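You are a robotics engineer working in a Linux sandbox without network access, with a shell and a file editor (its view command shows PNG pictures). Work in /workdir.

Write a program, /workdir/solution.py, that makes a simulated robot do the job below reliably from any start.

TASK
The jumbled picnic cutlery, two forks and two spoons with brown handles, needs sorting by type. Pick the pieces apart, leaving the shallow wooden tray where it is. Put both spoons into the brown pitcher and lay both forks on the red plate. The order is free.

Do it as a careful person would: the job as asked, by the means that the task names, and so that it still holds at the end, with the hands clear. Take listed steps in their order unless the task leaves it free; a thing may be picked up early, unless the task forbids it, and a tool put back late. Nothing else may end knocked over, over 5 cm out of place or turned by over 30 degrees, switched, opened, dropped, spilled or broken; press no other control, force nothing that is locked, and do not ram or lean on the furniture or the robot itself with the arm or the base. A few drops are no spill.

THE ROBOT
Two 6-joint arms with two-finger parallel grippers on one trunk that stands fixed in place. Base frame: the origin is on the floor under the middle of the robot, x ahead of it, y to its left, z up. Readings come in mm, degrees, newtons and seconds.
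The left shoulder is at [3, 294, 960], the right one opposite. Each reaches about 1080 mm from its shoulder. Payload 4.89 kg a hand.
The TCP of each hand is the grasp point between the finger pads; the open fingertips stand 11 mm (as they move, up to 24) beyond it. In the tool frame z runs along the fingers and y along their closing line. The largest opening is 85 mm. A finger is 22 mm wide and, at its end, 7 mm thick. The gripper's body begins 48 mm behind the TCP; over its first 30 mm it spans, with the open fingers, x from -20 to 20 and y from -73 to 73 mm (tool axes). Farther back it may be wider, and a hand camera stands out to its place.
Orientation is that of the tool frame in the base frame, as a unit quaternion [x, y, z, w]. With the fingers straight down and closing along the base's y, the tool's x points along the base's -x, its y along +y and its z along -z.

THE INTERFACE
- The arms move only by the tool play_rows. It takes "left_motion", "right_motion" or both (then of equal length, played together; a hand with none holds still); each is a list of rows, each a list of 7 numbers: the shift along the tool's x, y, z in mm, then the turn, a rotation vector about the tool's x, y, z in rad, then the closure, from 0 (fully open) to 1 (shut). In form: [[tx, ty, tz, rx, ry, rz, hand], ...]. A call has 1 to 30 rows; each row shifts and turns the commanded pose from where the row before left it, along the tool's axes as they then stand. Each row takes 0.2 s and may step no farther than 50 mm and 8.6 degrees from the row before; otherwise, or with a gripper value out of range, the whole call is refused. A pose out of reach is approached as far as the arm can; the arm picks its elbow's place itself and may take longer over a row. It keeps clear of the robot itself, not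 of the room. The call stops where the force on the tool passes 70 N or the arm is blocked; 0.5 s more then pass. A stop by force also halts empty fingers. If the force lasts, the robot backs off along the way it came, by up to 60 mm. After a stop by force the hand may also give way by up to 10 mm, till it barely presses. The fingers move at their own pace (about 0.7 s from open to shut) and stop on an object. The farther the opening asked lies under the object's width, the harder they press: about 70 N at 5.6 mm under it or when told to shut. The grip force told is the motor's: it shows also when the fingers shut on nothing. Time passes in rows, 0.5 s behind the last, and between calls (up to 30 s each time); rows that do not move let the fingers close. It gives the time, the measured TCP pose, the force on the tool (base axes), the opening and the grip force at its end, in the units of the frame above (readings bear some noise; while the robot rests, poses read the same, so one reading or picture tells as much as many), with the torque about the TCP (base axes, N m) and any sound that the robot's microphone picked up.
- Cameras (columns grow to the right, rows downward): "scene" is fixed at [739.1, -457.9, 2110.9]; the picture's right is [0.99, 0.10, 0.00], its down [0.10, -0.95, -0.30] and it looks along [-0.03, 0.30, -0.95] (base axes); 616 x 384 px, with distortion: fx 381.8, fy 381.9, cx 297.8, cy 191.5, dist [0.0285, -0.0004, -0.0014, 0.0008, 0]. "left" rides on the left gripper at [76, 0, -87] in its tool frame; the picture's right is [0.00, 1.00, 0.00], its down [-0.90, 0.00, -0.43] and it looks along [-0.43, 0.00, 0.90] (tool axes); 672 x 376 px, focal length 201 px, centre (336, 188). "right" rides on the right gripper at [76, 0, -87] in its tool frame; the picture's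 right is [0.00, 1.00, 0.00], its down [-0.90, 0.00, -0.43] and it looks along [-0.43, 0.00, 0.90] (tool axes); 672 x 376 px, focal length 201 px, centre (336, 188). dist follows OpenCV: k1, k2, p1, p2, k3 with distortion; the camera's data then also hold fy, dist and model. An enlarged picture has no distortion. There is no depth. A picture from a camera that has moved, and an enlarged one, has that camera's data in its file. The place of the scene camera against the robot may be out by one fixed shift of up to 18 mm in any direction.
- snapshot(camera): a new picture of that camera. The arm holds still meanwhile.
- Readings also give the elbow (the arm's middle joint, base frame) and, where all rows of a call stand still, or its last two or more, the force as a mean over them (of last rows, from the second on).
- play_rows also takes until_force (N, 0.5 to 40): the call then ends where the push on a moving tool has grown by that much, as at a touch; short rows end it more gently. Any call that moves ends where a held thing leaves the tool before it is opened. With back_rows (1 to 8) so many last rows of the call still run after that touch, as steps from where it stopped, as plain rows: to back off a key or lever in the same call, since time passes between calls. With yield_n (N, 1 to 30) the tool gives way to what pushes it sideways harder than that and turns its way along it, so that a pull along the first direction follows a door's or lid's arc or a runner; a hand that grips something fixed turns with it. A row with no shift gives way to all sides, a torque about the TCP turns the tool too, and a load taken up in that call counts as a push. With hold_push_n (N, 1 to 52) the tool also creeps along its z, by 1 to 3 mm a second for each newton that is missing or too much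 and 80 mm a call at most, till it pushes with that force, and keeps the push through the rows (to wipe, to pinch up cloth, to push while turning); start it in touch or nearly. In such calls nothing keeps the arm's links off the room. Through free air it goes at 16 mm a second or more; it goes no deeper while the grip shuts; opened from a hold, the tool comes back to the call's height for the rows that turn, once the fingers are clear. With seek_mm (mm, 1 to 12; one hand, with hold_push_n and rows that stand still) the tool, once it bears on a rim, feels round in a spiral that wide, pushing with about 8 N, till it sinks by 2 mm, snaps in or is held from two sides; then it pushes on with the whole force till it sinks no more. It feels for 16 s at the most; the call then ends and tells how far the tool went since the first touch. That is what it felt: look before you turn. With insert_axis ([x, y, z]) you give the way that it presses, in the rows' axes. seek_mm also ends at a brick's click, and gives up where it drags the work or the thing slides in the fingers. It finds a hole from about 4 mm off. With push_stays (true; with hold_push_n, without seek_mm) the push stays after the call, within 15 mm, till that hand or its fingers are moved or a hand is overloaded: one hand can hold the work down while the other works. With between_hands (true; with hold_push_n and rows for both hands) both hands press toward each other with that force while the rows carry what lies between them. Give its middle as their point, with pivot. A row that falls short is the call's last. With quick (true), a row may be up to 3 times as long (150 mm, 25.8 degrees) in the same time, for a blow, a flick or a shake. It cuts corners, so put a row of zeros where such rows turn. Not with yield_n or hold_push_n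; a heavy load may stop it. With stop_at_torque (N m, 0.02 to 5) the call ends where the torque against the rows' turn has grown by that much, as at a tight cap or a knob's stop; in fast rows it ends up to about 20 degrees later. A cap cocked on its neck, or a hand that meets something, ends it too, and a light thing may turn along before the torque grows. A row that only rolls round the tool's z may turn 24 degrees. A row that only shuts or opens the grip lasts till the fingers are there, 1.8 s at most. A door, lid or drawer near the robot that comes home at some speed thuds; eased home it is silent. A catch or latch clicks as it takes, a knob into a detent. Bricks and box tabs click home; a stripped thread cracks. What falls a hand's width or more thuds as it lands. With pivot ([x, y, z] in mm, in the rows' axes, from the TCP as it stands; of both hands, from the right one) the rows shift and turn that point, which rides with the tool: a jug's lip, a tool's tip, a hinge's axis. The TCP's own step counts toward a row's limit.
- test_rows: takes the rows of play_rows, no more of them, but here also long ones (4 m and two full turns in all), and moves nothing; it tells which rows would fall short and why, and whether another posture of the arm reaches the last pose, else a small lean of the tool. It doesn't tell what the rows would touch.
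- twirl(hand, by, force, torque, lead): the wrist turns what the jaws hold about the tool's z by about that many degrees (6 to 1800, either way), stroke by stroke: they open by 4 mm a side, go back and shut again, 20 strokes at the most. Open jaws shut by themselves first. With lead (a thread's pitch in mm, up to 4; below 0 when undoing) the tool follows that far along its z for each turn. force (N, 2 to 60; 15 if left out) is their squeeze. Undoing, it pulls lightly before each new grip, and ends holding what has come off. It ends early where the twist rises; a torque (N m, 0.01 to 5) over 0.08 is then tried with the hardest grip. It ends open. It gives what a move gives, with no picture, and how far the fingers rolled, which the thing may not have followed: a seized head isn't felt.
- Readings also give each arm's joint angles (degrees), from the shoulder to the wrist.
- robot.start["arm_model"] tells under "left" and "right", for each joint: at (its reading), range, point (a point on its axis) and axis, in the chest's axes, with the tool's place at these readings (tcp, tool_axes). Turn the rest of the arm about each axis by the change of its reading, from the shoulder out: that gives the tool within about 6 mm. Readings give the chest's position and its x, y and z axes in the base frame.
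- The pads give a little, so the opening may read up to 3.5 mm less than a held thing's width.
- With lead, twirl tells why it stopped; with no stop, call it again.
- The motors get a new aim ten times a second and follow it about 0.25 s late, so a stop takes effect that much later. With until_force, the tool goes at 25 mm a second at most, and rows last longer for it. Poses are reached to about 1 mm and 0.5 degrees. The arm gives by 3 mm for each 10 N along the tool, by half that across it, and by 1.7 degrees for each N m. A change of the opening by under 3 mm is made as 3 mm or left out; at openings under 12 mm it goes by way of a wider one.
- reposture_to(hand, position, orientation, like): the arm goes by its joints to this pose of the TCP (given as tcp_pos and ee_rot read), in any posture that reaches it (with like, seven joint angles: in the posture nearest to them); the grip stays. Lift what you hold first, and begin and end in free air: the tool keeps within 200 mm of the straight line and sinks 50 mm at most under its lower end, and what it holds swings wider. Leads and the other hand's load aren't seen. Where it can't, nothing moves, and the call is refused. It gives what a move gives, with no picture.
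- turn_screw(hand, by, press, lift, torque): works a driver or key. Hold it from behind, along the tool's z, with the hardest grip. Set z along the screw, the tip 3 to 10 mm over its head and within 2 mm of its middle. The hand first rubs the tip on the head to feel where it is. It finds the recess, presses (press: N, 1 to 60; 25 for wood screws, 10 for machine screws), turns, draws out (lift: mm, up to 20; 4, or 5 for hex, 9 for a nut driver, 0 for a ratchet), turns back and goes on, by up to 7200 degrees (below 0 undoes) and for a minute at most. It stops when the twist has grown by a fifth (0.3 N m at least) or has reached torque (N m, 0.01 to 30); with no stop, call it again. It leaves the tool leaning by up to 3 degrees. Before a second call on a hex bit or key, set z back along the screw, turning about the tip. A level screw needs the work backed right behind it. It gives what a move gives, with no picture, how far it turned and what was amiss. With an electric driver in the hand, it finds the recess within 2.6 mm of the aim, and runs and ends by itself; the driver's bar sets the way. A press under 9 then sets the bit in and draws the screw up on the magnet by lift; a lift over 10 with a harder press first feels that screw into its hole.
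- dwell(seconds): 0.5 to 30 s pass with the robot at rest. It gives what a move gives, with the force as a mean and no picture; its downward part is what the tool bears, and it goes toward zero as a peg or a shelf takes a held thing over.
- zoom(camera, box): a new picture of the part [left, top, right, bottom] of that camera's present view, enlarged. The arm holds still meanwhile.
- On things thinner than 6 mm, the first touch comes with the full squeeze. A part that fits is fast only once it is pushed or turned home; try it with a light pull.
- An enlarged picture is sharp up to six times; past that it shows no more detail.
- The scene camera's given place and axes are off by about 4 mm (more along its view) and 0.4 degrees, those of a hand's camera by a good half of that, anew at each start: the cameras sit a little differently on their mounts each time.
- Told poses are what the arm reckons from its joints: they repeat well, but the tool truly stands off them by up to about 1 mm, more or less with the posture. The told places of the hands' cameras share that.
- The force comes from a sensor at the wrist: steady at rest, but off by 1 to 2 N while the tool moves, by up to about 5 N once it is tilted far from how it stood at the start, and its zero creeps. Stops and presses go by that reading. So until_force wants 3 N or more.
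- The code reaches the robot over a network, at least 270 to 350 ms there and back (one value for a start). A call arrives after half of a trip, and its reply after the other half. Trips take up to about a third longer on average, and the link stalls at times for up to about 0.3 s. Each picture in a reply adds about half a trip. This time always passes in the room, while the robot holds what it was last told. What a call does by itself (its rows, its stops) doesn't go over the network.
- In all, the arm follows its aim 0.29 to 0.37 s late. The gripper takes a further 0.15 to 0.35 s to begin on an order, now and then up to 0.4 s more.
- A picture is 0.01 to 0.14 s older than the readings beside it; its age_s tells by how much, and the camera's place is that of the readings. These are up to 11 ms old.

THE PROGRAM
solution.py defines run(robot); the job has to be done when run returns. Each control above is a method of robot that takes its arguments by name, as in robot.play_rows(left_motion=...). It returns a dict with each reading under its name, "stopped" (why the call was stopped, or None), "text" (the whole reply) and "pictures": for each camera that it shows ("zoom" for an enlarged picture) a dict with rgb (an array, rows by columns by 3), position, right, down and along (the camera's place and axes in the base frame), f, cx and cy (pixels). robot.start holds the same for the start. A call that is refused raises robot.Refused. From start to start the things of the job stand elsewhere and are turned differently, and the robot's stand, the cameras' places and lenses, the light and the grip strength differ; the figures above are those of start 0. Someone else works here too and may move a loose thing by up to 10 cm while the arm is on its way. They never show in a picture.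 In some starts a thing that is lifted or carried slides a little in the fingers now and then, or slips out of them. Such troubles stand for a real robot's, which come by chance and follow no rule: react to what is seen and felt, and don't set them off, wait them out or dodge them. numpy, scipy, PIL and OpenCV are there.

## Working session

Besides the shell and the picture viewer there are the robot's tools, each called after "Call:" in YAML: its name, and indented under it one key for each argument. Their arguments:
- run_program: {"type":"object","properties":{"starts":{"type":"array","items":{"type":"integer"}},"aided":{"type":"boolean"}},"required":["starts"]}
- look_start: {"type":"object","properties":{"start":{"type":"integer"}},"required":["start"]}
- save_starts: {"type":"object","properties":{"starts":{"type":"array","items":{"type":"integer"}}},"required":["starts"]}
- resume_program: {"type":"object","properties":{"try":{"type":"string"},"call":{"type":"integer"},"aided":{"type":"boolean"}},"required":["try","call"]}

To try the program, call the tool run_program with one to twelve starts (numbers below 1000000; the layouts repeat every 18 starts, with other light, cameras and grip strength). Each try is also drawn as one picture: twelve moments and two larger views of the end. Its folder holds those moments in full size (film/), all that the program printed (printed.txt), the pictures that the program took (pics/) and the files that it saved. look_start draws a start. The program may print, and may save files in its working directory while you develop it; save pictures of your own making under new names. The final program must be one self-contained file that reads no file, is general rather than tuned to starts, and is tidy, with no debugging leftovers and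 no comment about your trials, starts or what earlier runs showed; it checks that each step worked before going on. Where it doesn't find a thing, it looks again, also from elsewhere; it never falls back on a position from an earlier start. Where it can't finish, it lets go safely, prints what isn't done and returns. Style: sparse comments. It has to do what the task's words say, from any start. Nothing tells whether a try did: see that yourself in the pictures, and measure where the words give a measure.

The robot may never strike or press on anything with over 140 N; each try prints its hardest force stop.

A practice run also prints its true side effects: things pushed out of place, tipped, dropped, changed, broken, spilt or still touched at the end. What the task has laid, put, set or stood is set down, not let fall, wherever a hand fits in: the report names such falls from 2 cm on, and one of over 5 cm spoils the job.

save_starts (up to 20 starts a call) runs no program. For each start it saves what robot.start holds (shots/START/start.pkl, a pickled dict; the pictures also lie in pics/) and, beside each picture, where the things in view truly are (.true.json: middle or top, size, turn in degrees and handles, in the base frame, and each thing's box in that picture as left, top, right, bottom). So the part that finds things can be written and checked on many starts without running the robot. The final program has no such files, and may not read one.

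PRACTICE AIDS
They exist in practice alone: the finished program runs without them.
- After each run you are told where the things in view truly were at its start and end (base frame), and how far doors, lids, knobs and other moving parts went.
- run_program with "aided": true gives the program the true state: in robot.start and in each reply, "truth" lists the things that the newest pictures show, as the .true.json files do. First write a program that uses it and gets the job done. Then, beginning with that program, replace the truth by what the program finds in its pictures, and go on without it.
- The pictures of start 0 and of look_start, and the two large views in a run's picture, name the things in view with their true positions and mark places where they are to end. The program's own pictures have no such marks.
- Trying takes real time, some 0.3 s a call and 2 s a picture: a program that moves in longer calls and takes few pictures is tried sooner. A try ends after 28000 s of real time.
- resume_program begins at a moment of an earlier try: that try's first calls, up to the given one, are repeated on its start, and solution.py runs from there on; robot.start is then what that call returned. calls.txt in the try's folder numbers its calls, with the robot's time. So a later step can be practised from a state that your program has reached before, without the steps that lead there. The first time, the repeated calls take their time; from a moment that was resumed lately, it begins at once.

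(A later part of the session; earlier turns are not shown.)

```bash
cd /workdir/dev && ls && wc -l p1_vision.py p2_arm.py p3_task.py && cat p1_vision.py
```

```text
build.sh
cal.pkl
collect.py
ed.py
harness.py
lib0.py
logm.py
meas.py
mont.py
off.py
p1_vision.py
p2_arm.py
p3_task.py
prog.py
reach.py
s_hand.py
s_trace.py
t1.py
t10.py
t11.py
t12.py
t13.py
t14.py
t15.py
t2.py
t20.py
t21.py
t22.py
t23.py
t24.py
t25.py
t26.py
t27.py
t28.py
t29.py
t3.py
t30.py
t31.py
t32.py
t4.py
t5.py
t6.py
t7.py
t8.py
t9.py
util.py
vl.py
vt.py
  434 p1_vision.py
  200 p2_arm.py
  536 p3_task.py
 1170 total
"""Sorts cutlery: two spoons go into the pitcher, two forks onto the plate.

Lengths are in mm and angles in degrees. Things are found by fitting their outlines to picture edges.
"""
from collections import namedtuple
from dataclasses import dataclass, replace
from itertools import product

import cv2
import numpy as np
from scipy import fft
from scipy.spatial.transform import Rotation

UP = np.array([0.0, 0.0, 1.0])

HALF_LENGTH = 95.0
HANDLE_FRONT, HEAD_START = -5.0, 40.0
HANDLE_HALF_WIDTH, HANDLE_HALF_HEIGHT, NECK_HALF_WIDTH = 8.5, 5.5, 3.2
HEAD_HALF_WIDTH = {"spoon": 19.0, "fork": 11.5}
TRAY_HALF, TRAY_WALL, TRAY_FLOOR = np.array([145.0, 100.0]), 10.0, 10.0
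PLATE_RADIUS = 126.5
PLATE_PROFILE = ([74, 92, PLATE_RADIUS, PLATE_RADIUS + 2], [8, 17, 21, 0])
PITCHER_RADIUS, PITCHER_NECK, PITCHER_BELLY, PITCHER_DEPTH = 80.5, 68.0, 90.0, 177.0
RIM_HEIGHT = {"tray": 27.0, "plate": 18.0, "pitcher": 185.0}
FULL_OPENING = 85.0
HELD_WIDTHS = (8.0, 23.0)
PAD_CORNER = np.array([-4.0, 0.0, 19.0])


class Trouble(Exception):
    """A step did not work, so the things have to be looked at again."""


# ---------------------------------------------------------------- geometry


def toward(heading):
    return np.array([np.cos(np.radians(heading)), np.sin(np.radians(heading)), 0.0])


def heading_of(vector):
    return float(np.degrees(np.arctan2(vector[1], vector[0])))


def wrapped(angle):
    return (angle + 180) % 360 - 180


def plan_distance(a, b):
    return np.linalg.norm((a - b)[..., :2], axis=-1)


def turn(axis, degrees):
    return Rotation.from_rotvec(np.radians(degrees) * np.asarray(axis, float)).as_matrix()


def angle_between(a, b):
    return float(np.degrees(Rotation.from_matrix(a.T @ b).magnitude()))


def lattice(xs, ys, zs):
    return np.array(list(product(xs, ys, zs)), float)


def beyond(a, b):
    """Signed distance from a corner-shaped region, given the signed distances from its two faces."""
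    return np.hypot(np.maximum(a, 0), np.maximum(b, 0)) + np.minimum(np.maximum(a, b), 0)


@dataclass(eq=False)
class Thing:
    """A piece's frame is at its middle with x toward its head; a vessel's is at the middle of its rim."""
    kind: str
    p: np.ndarray
    R: np.ndarray
    score: float = 0.0

    @property
    def heading(self):
        return heading_of(self.R[:, 0])

    def along(self, distance):
        return self.p + np.multiply.outer(distance, self.R[:, 0])

    def local(self, points):
        return (points - self.p) @ self.R

    def carried(self, p, R):
        """This thing, given in a frame that stands at (p, R)."""
        return replace(self, p=p + R @ self.p, R=R @ self.R)

    def seen_from(self, p, R):
        return replace(self, p=R.T @ (self.p - p), R=R.T @ self.R)


def sections(kind):
    """Start, end, half width and half height of a piece's handle, neck and head."""
    return ((-HALF_LENGTH, HANDLE_FRONT, HANDLE_HALF_WIDTH, HANDLE_HALF_HEIGHT),
            (HANDLE_FRONT, HEAD_START, NECK_HALF_WIDTH, 1.5),
            (HEAD_START, HALF_LENGTH, HEAD_HALF_WIDTH[kind], 4.0 if kind == "spoon" else 1.5))


def piece_solids(piece, margin=0.0):
    return [piece.p + lattice(np.linspace(start - margin, end + margin, 7), [-wide - margin, wide + margin],
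                              [-high, high]) @ piece.R.T for start, end, wide, high in sections(piece.kind)]


def piece_points(piece):
    return np.vstack(piece_solids(piece))


# ---------------------------------------------------------------- outlines


def straight(a, b, spacing, part=0, half_height=0.0):
    """Outline rows (x, y, z, normal x, normal y, half height, part)."""
    a, b = np.array(a, float), np.array(b, float)
    length = np.linalg.norm(b - a)
    count = max(2, round(length / spacing))
    normal = np.array([b[1] - a[1], a[0] - b[0]]) / length
    return [[*(a + (b - a) * (i + 0.5) / count), *normal, half_height, part] for i in range(count)]


def oval(middle, a, b, count, part=0, half_height=0.0, gap=0.0):
    rows = []
    for t in np.linspace(gap - np.pi, np.pi - gap, count, endpoint=gap > 0):
        normal = np.array([b * np.cos(t), a * np.sin(t)])
        point = np.add(middle, [a * np.cos(t), b * np.sin(t), 0])
        rows.append([*point, *normal / np.linalg.norm(normal), half_height, part])
    return rows


def bar(x0, x1, y, half_width, spacing, part, half_height):
    return (straight([x0, y - half_width, 0], [x1, y - half_width, 0], spacing, part, half_height)
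            + straight([x1, y + half_width, 0], [x0, y + half_width, 0], spacing, part, half_height))


def across(x, y0, y1, part, half_height):
    return straight([x, y0, 0], [x, y1, 0], 2.0, part, half_height)


def rectangle(half):
    corners = [[-half[0], -half[1], 0], [half[0], -half[1], 0], [half[0], half[1], 0], [-half[0], half[1], 0]]
    return [row for i in range(4) for row in straight(corners[i - 1], corners[i], 8.0, part=i)]


def open_finger(side):
    """The visible edges of one pad, along the tool's y, z and x."""
    inner, outer, tip, root, top = side * FULL_OPENING / 2, side * 50.3, 5.15, -28.0, 13.1
    return (straight([inner, root + 2, top], [inner, tip - 2, top], 2.0, 0)
            + straight([inner, tip - 26, -9.9], [inner, tip - 8, -9.9], 1.5, 1)
            + straight([outer, root + 2, top], [outer, tip - 2, top], 2.0, 2)
            + straight([inner + side, tip, top], [outer - side, tip, top], 0.3, 3)
            + straight([inner + side, root, top], [outer - side, root, top], 0.3, 4))


def make_outlines():
    stem = (bar(-HALF_LENGTH + 3, HANDLE_FRONT - 3, 0, HANDLE_HALF_WIDTH, 3.5, 0, 3.0)
            + bar(HANDLE_FRONT + 2, HEAD_START - 1, 0, NECK_HALF_WIDTH, 3.0, 1, 1.2)
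            + across(-HALF_LENGTH, 5, -5, 3, 1.8) + across(HANDLE_FRONT, -5, 5, 3, 1.8))
    bowl = oval([67, 0, 3], 28, HEAD_HALF_WIDTH["spoon"], 50, 2, 1.0, gap=0.25)
    prongs = (bar(41, 57, 0, HEAD_HALF_WIDTH["fork"], 3.0, 2, 1.0)
              + across(HEAD_START, 11, 4, 3, 1.0) + across(HEAD_START, -4, -11, 3, 1.0))
    for y in (-9.9, -3.3, 3.3, 9.9):
        prongs += bar(60, 93, y, 1.7, 7.0, 2, 0.5) + across(HALF_LENGTH - 0.5, y - 1, y + 1, 2, 0.5)
    for y in (-6.6, 0, 6.6):
        prongs += across(57.5, y - 1, y + 1, 2, 1.0)
    outlines = {
        "spoon": stem + bowl,
        "fork": stem + prongs,
        "tray": rectangle(TRAY_HALF) + rectangle(TRAY_HALF - TRAY_WALL),
        "plate": oval([0, 0, 0], PLATE_RADIUS, PLATE_RADIUS, 120, half_height=1.5),
        "pitcher": oval([0, 0, 0], PITCHER_RADIUS, PITCHER_RADIUS, 100, half_height=1.0),
        "fingers": open_finger(-1) + open_finger(1),
    }
    return {kind: np.array(rows) for kind, rows in outlines.items()}


OUTLINES = make_outlines()


# ---------------------------------------------------------------- pictures


class View:
    def __init__(self, picture):
        self.position = np.array(picture["position"], float)
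        self.axes = np.array([picture["right"], picture["down"], picture["along"]], float)
        self.focal = picture["f"]
        self.centre = np.array([picture["cx"], picture["cy"]])
        self.rgb = np.asarray(picture["rgb"], np.float32)
        self.tone = np.log(cv2.GaussianBlur(self.rgb, (0, 0), 0.7) + 14)
        self.clear = np.ones(self.rgb.shape[:2], np.float32)
        self.size = np.array(self.clear.shape[::-1])

    def project(self, points):
        local = (points - self.position) @ self.axes.T
        return np.clip(local[..., :2] / np.maximum(local[..., 2:], 1.0) * self.focal + self.centre, -9000, 9000)

    def hide(self, solids):
        for corners in solids:
            cv2.fillConvexPoly(self.clear, cv2.convexHull(self.project(corners).astype(np.int32)), 0)

    def sample(self, points, image):
        """Values at a 2-D array of points, and where they can be seen."""
        pixels = (self.project(points) - 0.5).astype(np.float32)
        values = cv2.remap(image, pixels, None, cv2.INTER_LINEAR, borderMode=cv2.BORDER_REPLICATE)
        return values, cv2.remap(self.clear, pixels, None, cv2.INTER_LINEAR) > 0.99

    def pixel_size(self, point):
        return max(float((point - self.position) @ self.axes[2]), 1.0) / self.focal

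    def colours(self, points):
        return self.sample(points, cv2.GaussianBlur(self.rgb, (0, 0), 1.5))

    def edge_map(self, middle, half, cell):
        """Edges on the level plane through middle: complex numbers of doubled angle whose size saturates at 1."""
        xs, ys = (np.arange(-h, h + cell / 2, cell) for h in half)
        grid = middle + np.stack(np.meshgrid(xs, ys, [0.0], indexing="ij"), -1)[:, :, 0]
        blur = np.clip(0.4 * cell / self.pixel_size(middle), 0.3, 6.0)
        tone, seen = self.sample(grid, cv2.GaussianBlur(self.tone, (0, 0), blur))
        gx, gy = (cv2.Sobel(tone, cv2.CV_32F, dx, dy) / 8 for dx, dy in ((0, 1), (1, 0)))
        field = ((gx + 1j * gy) ** 2).sum(-1) / ((gx * gx + gy * gy).sum(-1) + 0.06 ** 2)
        return grid, (field * cv2.erode(seen.astype(np.uint8), np.ones((3, 3)))).astype(np.complex64)


def busiest_level(views, middle, half):
    """The height at which the edges in two views agree best."""
    def agreement(z):
        a, b = (view.edge_map(np.r_[middle[:2], z], half, 4.0)[1] for view in views)
        return (a * b.conj()).real.sum()
    return max(middle[2] + np.arange(-200, 200, 5), key=agreement)


def scan(views, kind, middle, half, cell, headings, most):
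    """The best places for a level outline, with its frame within half of middle."""
    outline = OUTLINES[kind]
    parts = outline[:, 6].astype(int)
    shares = 1 / np.bincount(parts)[parts] / (parts.max() + 1)
    margin = np.linalg.norm(outline[:, :2], axis=1).max() + 2 * cell
    grids, fields = zip(*(view.edge_map(middle, np.add(half, margin), cell) for view in views))
    shape = [fft.next_fast_len(n) for n in fields[0].shape]
    softness = np.exp(-2 * (0.8 * np.pi) ** 2 * np.add.outer(fft.fftfreq(shape[0]) ** 2, fft.fftfreq(shape[1]) ** 2))
    spectrum = fft.fft2(sum(fields) / len(views), shape) * softness.astype(np.float32)
    inner = tuple(slice(int(margin / cell), n - int(margin / cell)) for n in fields[0].shape)
    grid = grids[0][inner]
    best, best_heading = np.full(grid.shape[:2], -1.0), np.zeros(grid.shape[:2])
    for heading in headings:
        spin = np.exp(1j * np.radians(heading))
        spots = (outline[:, 0] + 1j * outline[:, 1]) * spin / cell
        stamp = np.zeros(shape, np.complex64)
        np.add.at(stamp, (np.rint(spots.real).astype(int), np.rint(spots.imag).astype(int)),
                  shares * ((outline[:, 3] + 1j * outline[:, 4]) * spin) ** 2)
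        match = fft.ifft2(spectrum * fft.fft2(stamp).conj()).real[inner]
        best_heading[match > best] = heading
        best = np.maximum(best, match)
    found = []
    while len(found) < most and best.max() > 0.12:
        peak = np.unravel_index(best.argmax(), best.shape)
        found.append(Thing(kind, grid[peak], turn(UP, best_heading[peak]), best[peak]))
        best[plan_distance(grid, grid[peak]) < 10] = -1
    return found


def silhouette(thing, view):
    """Points, normals and tangents of the outline as this view sees it."""
    outline = OUTLINES[thing.kind]
    points = thing.p + outline[:, :3] @ thing.R.T
    normals = outline[:, 3:5] @ thing.R[:, :2].T
    top, sight = thing.R[:, 2], view.position - points
    slant = (normals * sight).sum(1) / np.where(np.abs(sight @ top) < 1, 1, sight @ top)
    points = points - (np.tanh(6 * slant) * outline[:, 5])[:, None] * top
    return points, normals, np.cross(top, normals)


def edge_profiles(thing, view, reach):
    """Offsets across the outline, the edge strength there for each of its points, and which can be seen."""
    points, normals, tangents = silhouette(thing, view)
    step = max(0.6 * view.pixel_size(thing.p), reach / 14, 0.25)
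    offsets = step * np.arange(-np.ceil(reach / step) - 1, np.ceil(reach / step) + 1.5)
    line = points[:, None] + offsets[:, None] * normals[:, None]
    tones, seen = zip(*(view.sample(line + k * step * tangents[:, None], view.tone) for k in (-2, 0, 2)))
    mean = sum(tones) / 3
    over = ((mean[:, 2:] - mean[:, :-2]) ** 2).sum(-1)
    beside = (((tones[0] - tones[2]) / 2)[:, 1:-1] ** 2).sum(-1)
    return offsets[1:-1], np.maximum(over - 2 * beside, 0), np.all(seen, axis=(0, 2))


def support(thing, views):
    """For each part of the outline, the share of its visible points that lie on an edge."""
    outline = OUTLINES[thing.kind]
    parts = outline[:, 6].astype(int)
    hits = counts = 0
    for view in views:
        reach = 0.6 * max(0.01 * np.abs(outline[:, :2]).max(), view.pixel_size(thing.p))
        _, strength, seen = edge_profiles(thing, view, reach)
        peak = strength.max(1)
        hits = hits + np.bincount(parts, seen * peak / (peak + 0.05 ** 2))
        counts = counts + np.bincount(parts, seen)
    return hits / np.maximum(counts, 0.3 * np.bincount(parts))


def rating(thing, views):
    parts = support(thing, views)
    return float(parts.mean() + parts.min()) / 2


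def fit(thing, views, give, widths=(4.0, 2.5, 1.5, 1.0, 0.7)):
    """Draws the outline onto the edges; give is the leeway along, then about, the thing's own axes."""
    stiffness = 1 / (np.r_[give[:3], np.radians(give[3:])] + 1e-4) ** 2
    moved = np.zeros(6)
    for width in np.repeat(widths, 3):
        normal_matrix, pull = np.diag(stiffness), -stiffness * moved
        for view in views:
            sigma = max(width, 0.8 * view.pixel_size(thing.p))
            points, normals, tangents = silhouette(thing, view)
            offsets, strength, seen = edge_profiles(thing, view, 2.5 * sigma)
            peak = strength.max(1, keepdims=True)
            votes = (strength / (peak + 0.05 ** 2)) ** 1.5 * np.exp(-0.5 * (offsets / sigma) ** 2)
            miss = votes @ offsets / (votes.sum(1) + 1e-6)
            sheet = np.cross(points - view.position, tangents)
            gain = sheet / ((sheet * normals).sum(1, keepdims=True) + 1e-6)
            usable = seen & (np.linalg.norm(gain, axis=1) < 4)
            weight = usable * votes.max(1) / (sigma + view.pixel_size(thing.p)) ** 2
            jacobian = np.hstack([gain @ thing.R, np.cross(points - thing.p, gain) @ thing.R])
            normal_matrix = normal_matrix + jacobian.T @ (weight[:, None] * jacobian)
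            pull = pull + jacobian.T @ (weight * miss)
        change = np.linalg.solve(normal_matrix, pull)
        moved += change
        spin = Rotation.from_rotvec(change[3:]).as_matrix()
        thing = replace(thing, p=thing.p + thing.R @ change[:3], R=thing.R @ spin)
    return replace(thing, score=rating(thing, views))


def best_first(things):
    return sorted(things, key=lambda thing: -thing.score)


def rings(middle, radii):
    return middle + np.multiply.outer(radii, [toward(heading) for heading in range(360)])


def has_its_colour(vessel, views):
    """The plate is red and the pitcher's mouth is dark, but for glare."""
    for view in views:
        rgb, seen = view.colours(rings(vessel.p, np.arange(20, 70, 10)))
        red, green, blue = rgb[seen].T
        fitting = {"tray": red >= 0, "plate": red > 0.85 * (green + blue), "pitcher": green < 60}[vessel.kind]
        if fitting.sum() > 0.2 * len(red):
            return True
    return False


def find_vessel(kind, views, counter, half, rises=(0.0,)):
    """The tray, plate or pitcher near a point on the counter, or None. Rises are tried where its height is unsure."""
    headings = np.arange(-90, 90, 3) if kind == "tray" else [0.0]
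    middles = (counter + (RIM_HEIGHT[kind] + rise) * UP for rise in rises)
    rough = [thing for middle in middles for thing in scan(views, kind, middle, half, 3.5, headings, 3)]
    rough = best_first(thing for thing in rough if has_its_colour(thing, views))[:4]
    give = [10, 10, 10 if len(rises) > 1 else 0, 0, 0, 4 if kind == "tray" else 0]
    found = best_first(fit(thing, views, give, (4, 3, 2, 1.5)) for thing in rough)
    return found[0] if found and found[0].score > 0.6 else None


def same_place(a, b):
    """Whether two pieces lie in line, and largely over one another."""
    ahead, aside, _ = a.local(b.along(np.array([-50, 50]))).T
    return np.abs(aside).max() < 11 and abs(ahead.mean()) < 130


def find_pieces(views, middle, half):
    """Spoons and forks near middle, from a pair of views. Each one found is hidden in them from the rest."""
    found = []
    for kind, (view, other) in product(HEAD_HALF_WIDTH, (views, views[::-1])):
        for rough in scan([view], kind, middle, half, 2.0, np.arange(0, 360, 3), 5):
            ray = (rough.p - view.position) / (rough.p - view.position)[2]
            heights = (replace(rough, p=rough.p + rise * ray) for rise in np.arange(-18, 22, 4))
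            rough = max(heights, key=lambda piece: support(piece, [other]).mean())
            found.append(fit(rough, views, [6, 6, 6, 10, 8, 5], (3, 2, 1.5, 1)))
    pieces, found = [], best_first(found)
    while found and found[0].score > 0.55:
        pieces.append(fit(found[0], views, [2, 2, 2, 3, 2, 2], (1.5, 1)))
        for view in views:
            view.hide(piece_solids(pieces[-1], margin=1))
        found = best_first(replace(piece, score=rating(piece, views))
                           for piece in found[1:] if not same_place(pieces[-1], piece))
    return pieces


def find_held(held, view, pivot, axis):
    """A held piece, which may have slid and swung about this axis; as it was, if it can't be made out."""
    def scored(piece, bonus=0.0):
        return replace(piece, score=support(piece, [view]).mean() + bonus)

    def fitted(piece):
        return fit(piece, [view], [4, 2, 1, 0, 4, 2], (3, 2, 1.2, 0.7))

    near, spins = fitted(held), [turn(axis, swing) for swing in range(-30, 31, 3)]
    guesses = best_first(scored(Thing(held.kind, pivot + spin @ (near.along(slide) - pivot), spin @ near.R))
                         for spin, slide in product(spins, range(-12, 13, 3)))
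    seen = best_first([scored(near, 0.03), *(scored(fitted(guess)) for guess in guesses[:4])])[0]
    return seen if support(seen, [view])[1:3].min() > 0.6 else held


def find_leaning(view, pitcher):
    """The spoons that lean in the pitcher, whose handles show bright against its dark inside."""
    floor = pitcher.p - PITCHER_DEPTH * UP
    tips = floor + lattice(range(-64, 65, 8), range(-64, 65, 8), [0])
    tips, tops = tips[plan_distance(tips, floor) < PITCHER_NECK], rings(floor, [PITCHER_NECK])[0, ::3]
    axes = (tips[:, None] - tops).reshape(-1, 3) / (2 * HALF_LENGTH)
    axes[:, 2] = -np.sqrt(1 - (axes ** 2).sum(1))
    middles = np.repeat(tips, len(tops), axis=0) - HALF_LENGTH * axes
    sides = np.cross(view.position - middles, axes)
    sides /= np.linalg.norm(sides, axis=1, keepdims=True)
    warmth = np.log(np.maximum(cv2.GaussianBlur(view.rgb, (0, 0), 1.5) @ np.float32([1, 0.5, -1.3]), 0) + 12)

    def stripe(ahead, aside):
        points = middles[:, None] + np.multiply.outer(axes, ahead).swapaxes(1, 2) + aside * sides[:, None]
        return view.sample(points, warmth)

    spoons, handle = [], np.linspace(5 - HALF_LENGTH, HANDLE_FRONT - 5, 9)
    while len(spoons) < 2:
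        (left, seen_left), (right, seen_right) = (stripe(handle, aside) for aside in (-5, 5))
        beside = np.minimum(*(stripe(handle, aside)[0] for aside in (-13, 13)))
        ahead = np.maximum(*(stripe([HANDLE_FRONT + 12], aside)[0] for aside in (-7, 7)))
        bright = np.minimum(left, right)
        scores = (np.clip(bright - beside, 0, 0.6) * (seen_left & seen_right)).mean(1) / 0.6
        best = np.argmax(scores + 0.3 * np.clip(bright[:, -1] - ahead[:, 0], 0, 0.6))
        if scores[best] < 0.4:
            break
        R = np.column_stack([axes[best], sides[best], np.cross(axes[best], sides[best])])
        spoons.append(Thing("spoon", middles[best], R, scores[best]))
        view.hide(piece_solids(spoons[-1], margin=1)[:1])
    return spoons
```

```bash
cd /workdir/dev && cat p2_arm.py && cat build.sh && cat ed.py
```

```text
# ---------------------------------------------------------------- arms


def tool(heading, lean):
    """Tool axes with the camera on the side of heading and the fingers leaning that way."""
    return turn(UP, heading) @ turn([0, 1, 0], -lean) @ np.diag([1.0, -1.0, -1.0])


def finger_reach(opening):
    """How far the fingertips stand beyond the TCP."""
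    return np.interp(opening, [0, 20, 30, 45, 65, 85], [24, 24, 23.3, 21.5, 17.5, 11])


def hand_solids(opening):
    """Convex solids, in the tool frame, that cover the hand in its own camera's picture."""
    gap, tip = opening / 2, finger_reach(opening)
    solids = [lattice([-38, 38], [-40, 40], [-90, -62]), lattice([-22, 22], [-30, 30], [-70, -46])]
    for side in (-1, 1):
        solids.append(np.vstack([lattice([-12, 12], [side * (gap - 0.5), side * (gap + 9)], [tip + 1]),
                                 lattice([-12, 12], [side * (gap - 0.5), side * (gap + 18)], [tip - 38])]))
        solids.append(np.vstack([lattice([-15, 15], [side * (gap - 1), side * (gap + 22)], [tip - 50, tip - 34]),
                                 lattice([-21, 21], [side * 4, side * 78], [-85, -62])]))
    return solids


def hand_points(opening):
    """Points on the fingers, body, wrist and camera, in the tool frame."""
    gap, tip = opening / 2, finger_reach(opening)
    fingers = [lattice(np.linspace(-11, 11, 5), side * np.linspace(gap, gap + 7 + back / 5, 3), [tip - back])
               for side, back in product((-1, 1), (0, 5, 10, 16, 24, 38))]
    links = [lattice([-14, 14], np.linspace(-1, 1, 7) * min(gap + 16 + back / 2, 73), [-back])
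             for back in (29, 48, 65, 82)]
    return np.vstack([*fingers, *links, lattice([-20, 20], [-gap - 10, 0, gap + 10], [-40, -60, -80]),
                      lattice([-40, 0, 40], [-40, 0, 40], [-102, -180, -260]),
                      lattice([-55, 65, 90], [-17, 17], [-87, -122]), lattice([100], [-13, 13], [-109])])


class Kinematics:
    ELBOW_UP = (20, 40, 70, 140, 90)

    def __init__(self, start, side):
        model = start["arm_model"][side]
        chest, origin = np.array(start["chest axes"], float), np.array(start["chest position"], float)
        self.moving = np.linalg.norm(model["axis"], axis=1) > 0.5
        self.zero, self.limits, points, axes = (np.array(model[key], float)[self.moving]
                                                for key in ("at", "range", "point", "axis"))
        self.points = origin + points @ chest
        self.axes = axes @ chest / np.linalg.norm(axes, axis=1, keepdims=True)
        self.tcp, self.tool_axes = origin + model["tcp"] @ chest, (model["tool_axes"] @ chest).T

    def forward(self, joints):
        """Position and axes of the tool, and a point on and the direction of each joint's axis."""
        turns = Rotation.from_rotvec(self.axes * np.radians(joints - self.zero)[:, None]).as_matrix()
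        R, shift, points, axes = np.eye(3), np.zeros(3), [], []
        for point, axis, step in zip(self.points, self.axes, turns):
            points.append(R @ point + shift)
            axes.append(R @ axis)
            R, shift = R @ step, shift + R @ (point - step @ point)
        return R @ self.tcp + shift, R @ self.tool_axes, np.array(points), np.array(axes)

    def solve(self, p, R):
        """Joint angles for this pose with the elbow up and well within all limits, or None."""
        joints = min((np.array([*self.ELBOW_UP, roll], float) for roll in (-90, 0, 90, 180)),
                     key=lambda seed: angle_between(self.forward(seed)[1], R))
        for _ in range(40):
            at, axes_at, points, axes = self.forward(joints)
            error = np.r_[p - at, 300 * Rotation.from_matrix(R @ axes_at.T).as_rotvec()]
            if np.linalg.norm(error) < 0.5:
                joints[5] = wrapped(joints[5])
                within = np.all((joints > self.limits[:, 0] + 4) & (joints < self.limits[:, 1] - 4))
                return joints if within and joints[2] > 14 and 25 < joints[4] < 155 else None
            jacobian = np.vstack([np.cross(axes, at - points).T, 300 * axes.T])
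            step = np.degrees(np.linalg.solve(jacobian.T @ jacobian + 25 * np.eye(6), jacobian.T @ error))
            joints += step * min(1, 20 / np.abs(step).max())
        return None


class Arm:
    def __init__(self, robot, side):
        self.robot, self.side = robot, side
        self.outward = 1 if side == "left" else -1
        self.kinematics = Kinematics(robot.start, side)
        self.shoulder = self.kinematics.points[0]
        self.opening = FULL_OPENING
        self.load = None
        self.read(robot.start)
        self.first_pose, self.first_view = (self.p, self.R), View(robot.start["pictures"][side])
        self.mount_errors = []

    def read(self, reply):
        self.p = np.array(reply[f"{self.side}_tcp_pos"], float)
        self.R = Rotation.from_quat(reply[f"{self.side}_ee_rot"]).as_matrix()
        self.joints = np.array(reply[f"{self.side}_joint angles"], float)[self.kinematics.moving]
        self.width = reply[f"{self.side}_width"]

    def bearing(self, point):
        return heading_of(point - self.shoulder)

    def reaches(self, p, R, rises=(0,)):
        return all(self.kinematics.solve(p + rise * UP, R) is not None for rise in rises)

    def body(self, p, R, opening=None):
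        """Points on the hand and its load at this pose."""
        points = hand_points(self.width if opening is None else opening)
        return p + (np.vstack([points, piece_points(self.load)]) if self.load else points) @ R.T

    def play(self, rows, **options):
        closure = 1 - self.opening / FULL_OPENING
        rows = [[*map(float, row), float(closure)] for row in rows]
        reply = self.robot.play_rows(**{f"{self.side}_motion": rows}, **options)
        self.read(reply)
        if self.load and self.width < HELD_WIDTHS[0]:
            raise Trouble(f"the {self.load.kind} left the fingers")
        return reply["stopped"]

    def open_to(self, opening, pause=1):
        self.opening = opening
        self.play(np.zeros((pause, 6)))

    def follow(self, poses, stride=45.0, **options):
        """Moves through the poses. With until_force, returns whether something was touched."""
        steps, p, R = [], self.p, self.R
        for next_p, next_R in poses:
            spin = Rotation.from_matrix(R.T @ next_R).as_rotvec()
            count = int(max(np.linalg.norm(next_p - p) / stride, np.degrees(np.linalg.norm(spin)) / 7.0)) + 1
            steps += [(p + (next_p - p) * share, R @ Rotation.from_rotvec(spin * share).as_matrix())
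                      for share in np.arange(1, count + 1) / count]
            p, R = next_p, next_R
        for first in range(0, len(steps), 30):
            rows, p, R = [], self.p, self.R
            for next_p, next_R in steps[first:first + 30]:
                rows.append([*(next_p - p) @ R, *Rotation.from_matrix(R.T @ next_R).as_rotvec()])
                p, R = next_p, next_R
            stopped = self.play(rows, **options)
            if stopped and "until_force" in options:
                return True
            arrived = np.linalg.norm(self.p - p) < 4.5 and angle_between(self.R, R) < 1.5
            if stopped or not (arrived or options):
                raise Trouble(f"the {self.side} arm did not get where it was sent")
        return False

    def shift(self, offset, stride=45.0, **options):
        return self.follow([(self.p + offset, self.R)], stride, **options)

    def turning(self, p, R):
        """The tool's axes on the way to a pose, turning the way round that the joints allow."""
        goal = self.kinematics.solve(p, R)
        if goal is None:
            raise Trouble(f"a place is out of the {self.side} arm's reach")
        count = int(max(np.linalg.norm(p - self.p) / 40, np.abs(goal - self.joints).max() / 6)) + 1
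        between = np.linspace(self.joints, goal, count + 1)[1:-1]
        return [self.R, *(self.kinematics.forward(joints)[1] for joints in between), R]

    def camera_place(self):
        p, R = self.first_pose
        return (self.first_view.position - p) @ R

    def view_of(self, picture, hide_load=True):
        view = View(picture)
        if self.mount_errors:
            view.position -= self.R @ np.median(self.mount_errors, axis=0)
        view.hide(self.p + solid @ self.R.T for solid in hand_solids(self.width))
        if self.load and hide_load:
            view.hide(piece_solids(self.load.carried(self.p, self.R), margin=3))
        return view

    def look_around(self):
        """The whole picture. The open fingers in it tell how the camera really sits on its mount."""
        picture = self.robot.snapshot(camera=self.side)["pictures"][self.side]
        if self.width > FULL_OPENING - 1:
            fingers = Thing("fingers", self.p, self.R[:, [1, 2, 0]])
            fingers = fit(fingers, [View(picture)], [5, 5, 5, 0, 0, 0], (3, 2, 1.2, 0.8, 0.5))
            if fingers.score > 0.4:
                self.mount_errors.append((fingers.p - self.p) @ self.R)
        return self.view_of(picture)

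    def look_at(self, points, hide_load=True):
        """An enlarged picture that shows these points."""
        p, R = self.first_pose
        pixels, size = self.first_view.project(p + (points - self.p) @ self.R @ R.T), self.first_view.size
        low = np.clip(pixels.min(0) - 4, 0, size - 60)
        high = np.clip(pixels.max(0) + 4, low + 60, size)
        reply = self.robot.zoom(camera=self.side, box=[int(edge) for edge in (*low, *high)])
        return self.view_of(reply["pictures"]["zoom"], hide_load)

    def take(self, piece):
        """Notes the piece as held, squared up between the pads."""
        load = piece.seen_from(self.p, self.R)
        pitch = np.degrees(np.arctan2(-load.R[2, 0], load.R[0, 0]))
        R = turn([0, 1, 0], pitch) @ turn([1, 0, 0], 180 if load.R[1, 1] < 0 else 0)
        self.load = Thing(piece.kind, load.p * [1, 0, 1], R)

    def check_load(self):
        """Finds how the held piece sits in the fingers, where it may have slid."""
        self.open_to(0)
        held = self.load.carried(self.p, self.R)
        view = self.look_at(np.vstack([held.along(np.array([-40, 130])), self.p + 30 * self.R[:, 1]]), hide_load=False)
        self.load = find_held(held, view, self.p + self.R @ PAD_CORNER, self.R[:, 1]).seen_from(self.p, self.R)
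#!/bin/bash
# build.sh [final] | [scenario file]
cd /workdir
cat dev/p1_vision.py dev/p2_arm.py dev/p3_task.py > dev/prog.py
if [ "$1" = final ]; then cp dev/prog.py solution.py; else cat dev/prog.py dev/harness.py $1 > solution.py; fi
python3 -m py_compile solution.py && wc -l dev/prog.py; rm -rf __pycache__
def sub(f,a,b):
    s=open(f).read(); assert s.count(a)==1,(f,a,s.count(a)); open(f,'w').write(s.replace(a,b))
v,a,t='dev/p1_vision.py','dev/p2_arm.py','dev/p3_task.py'
```

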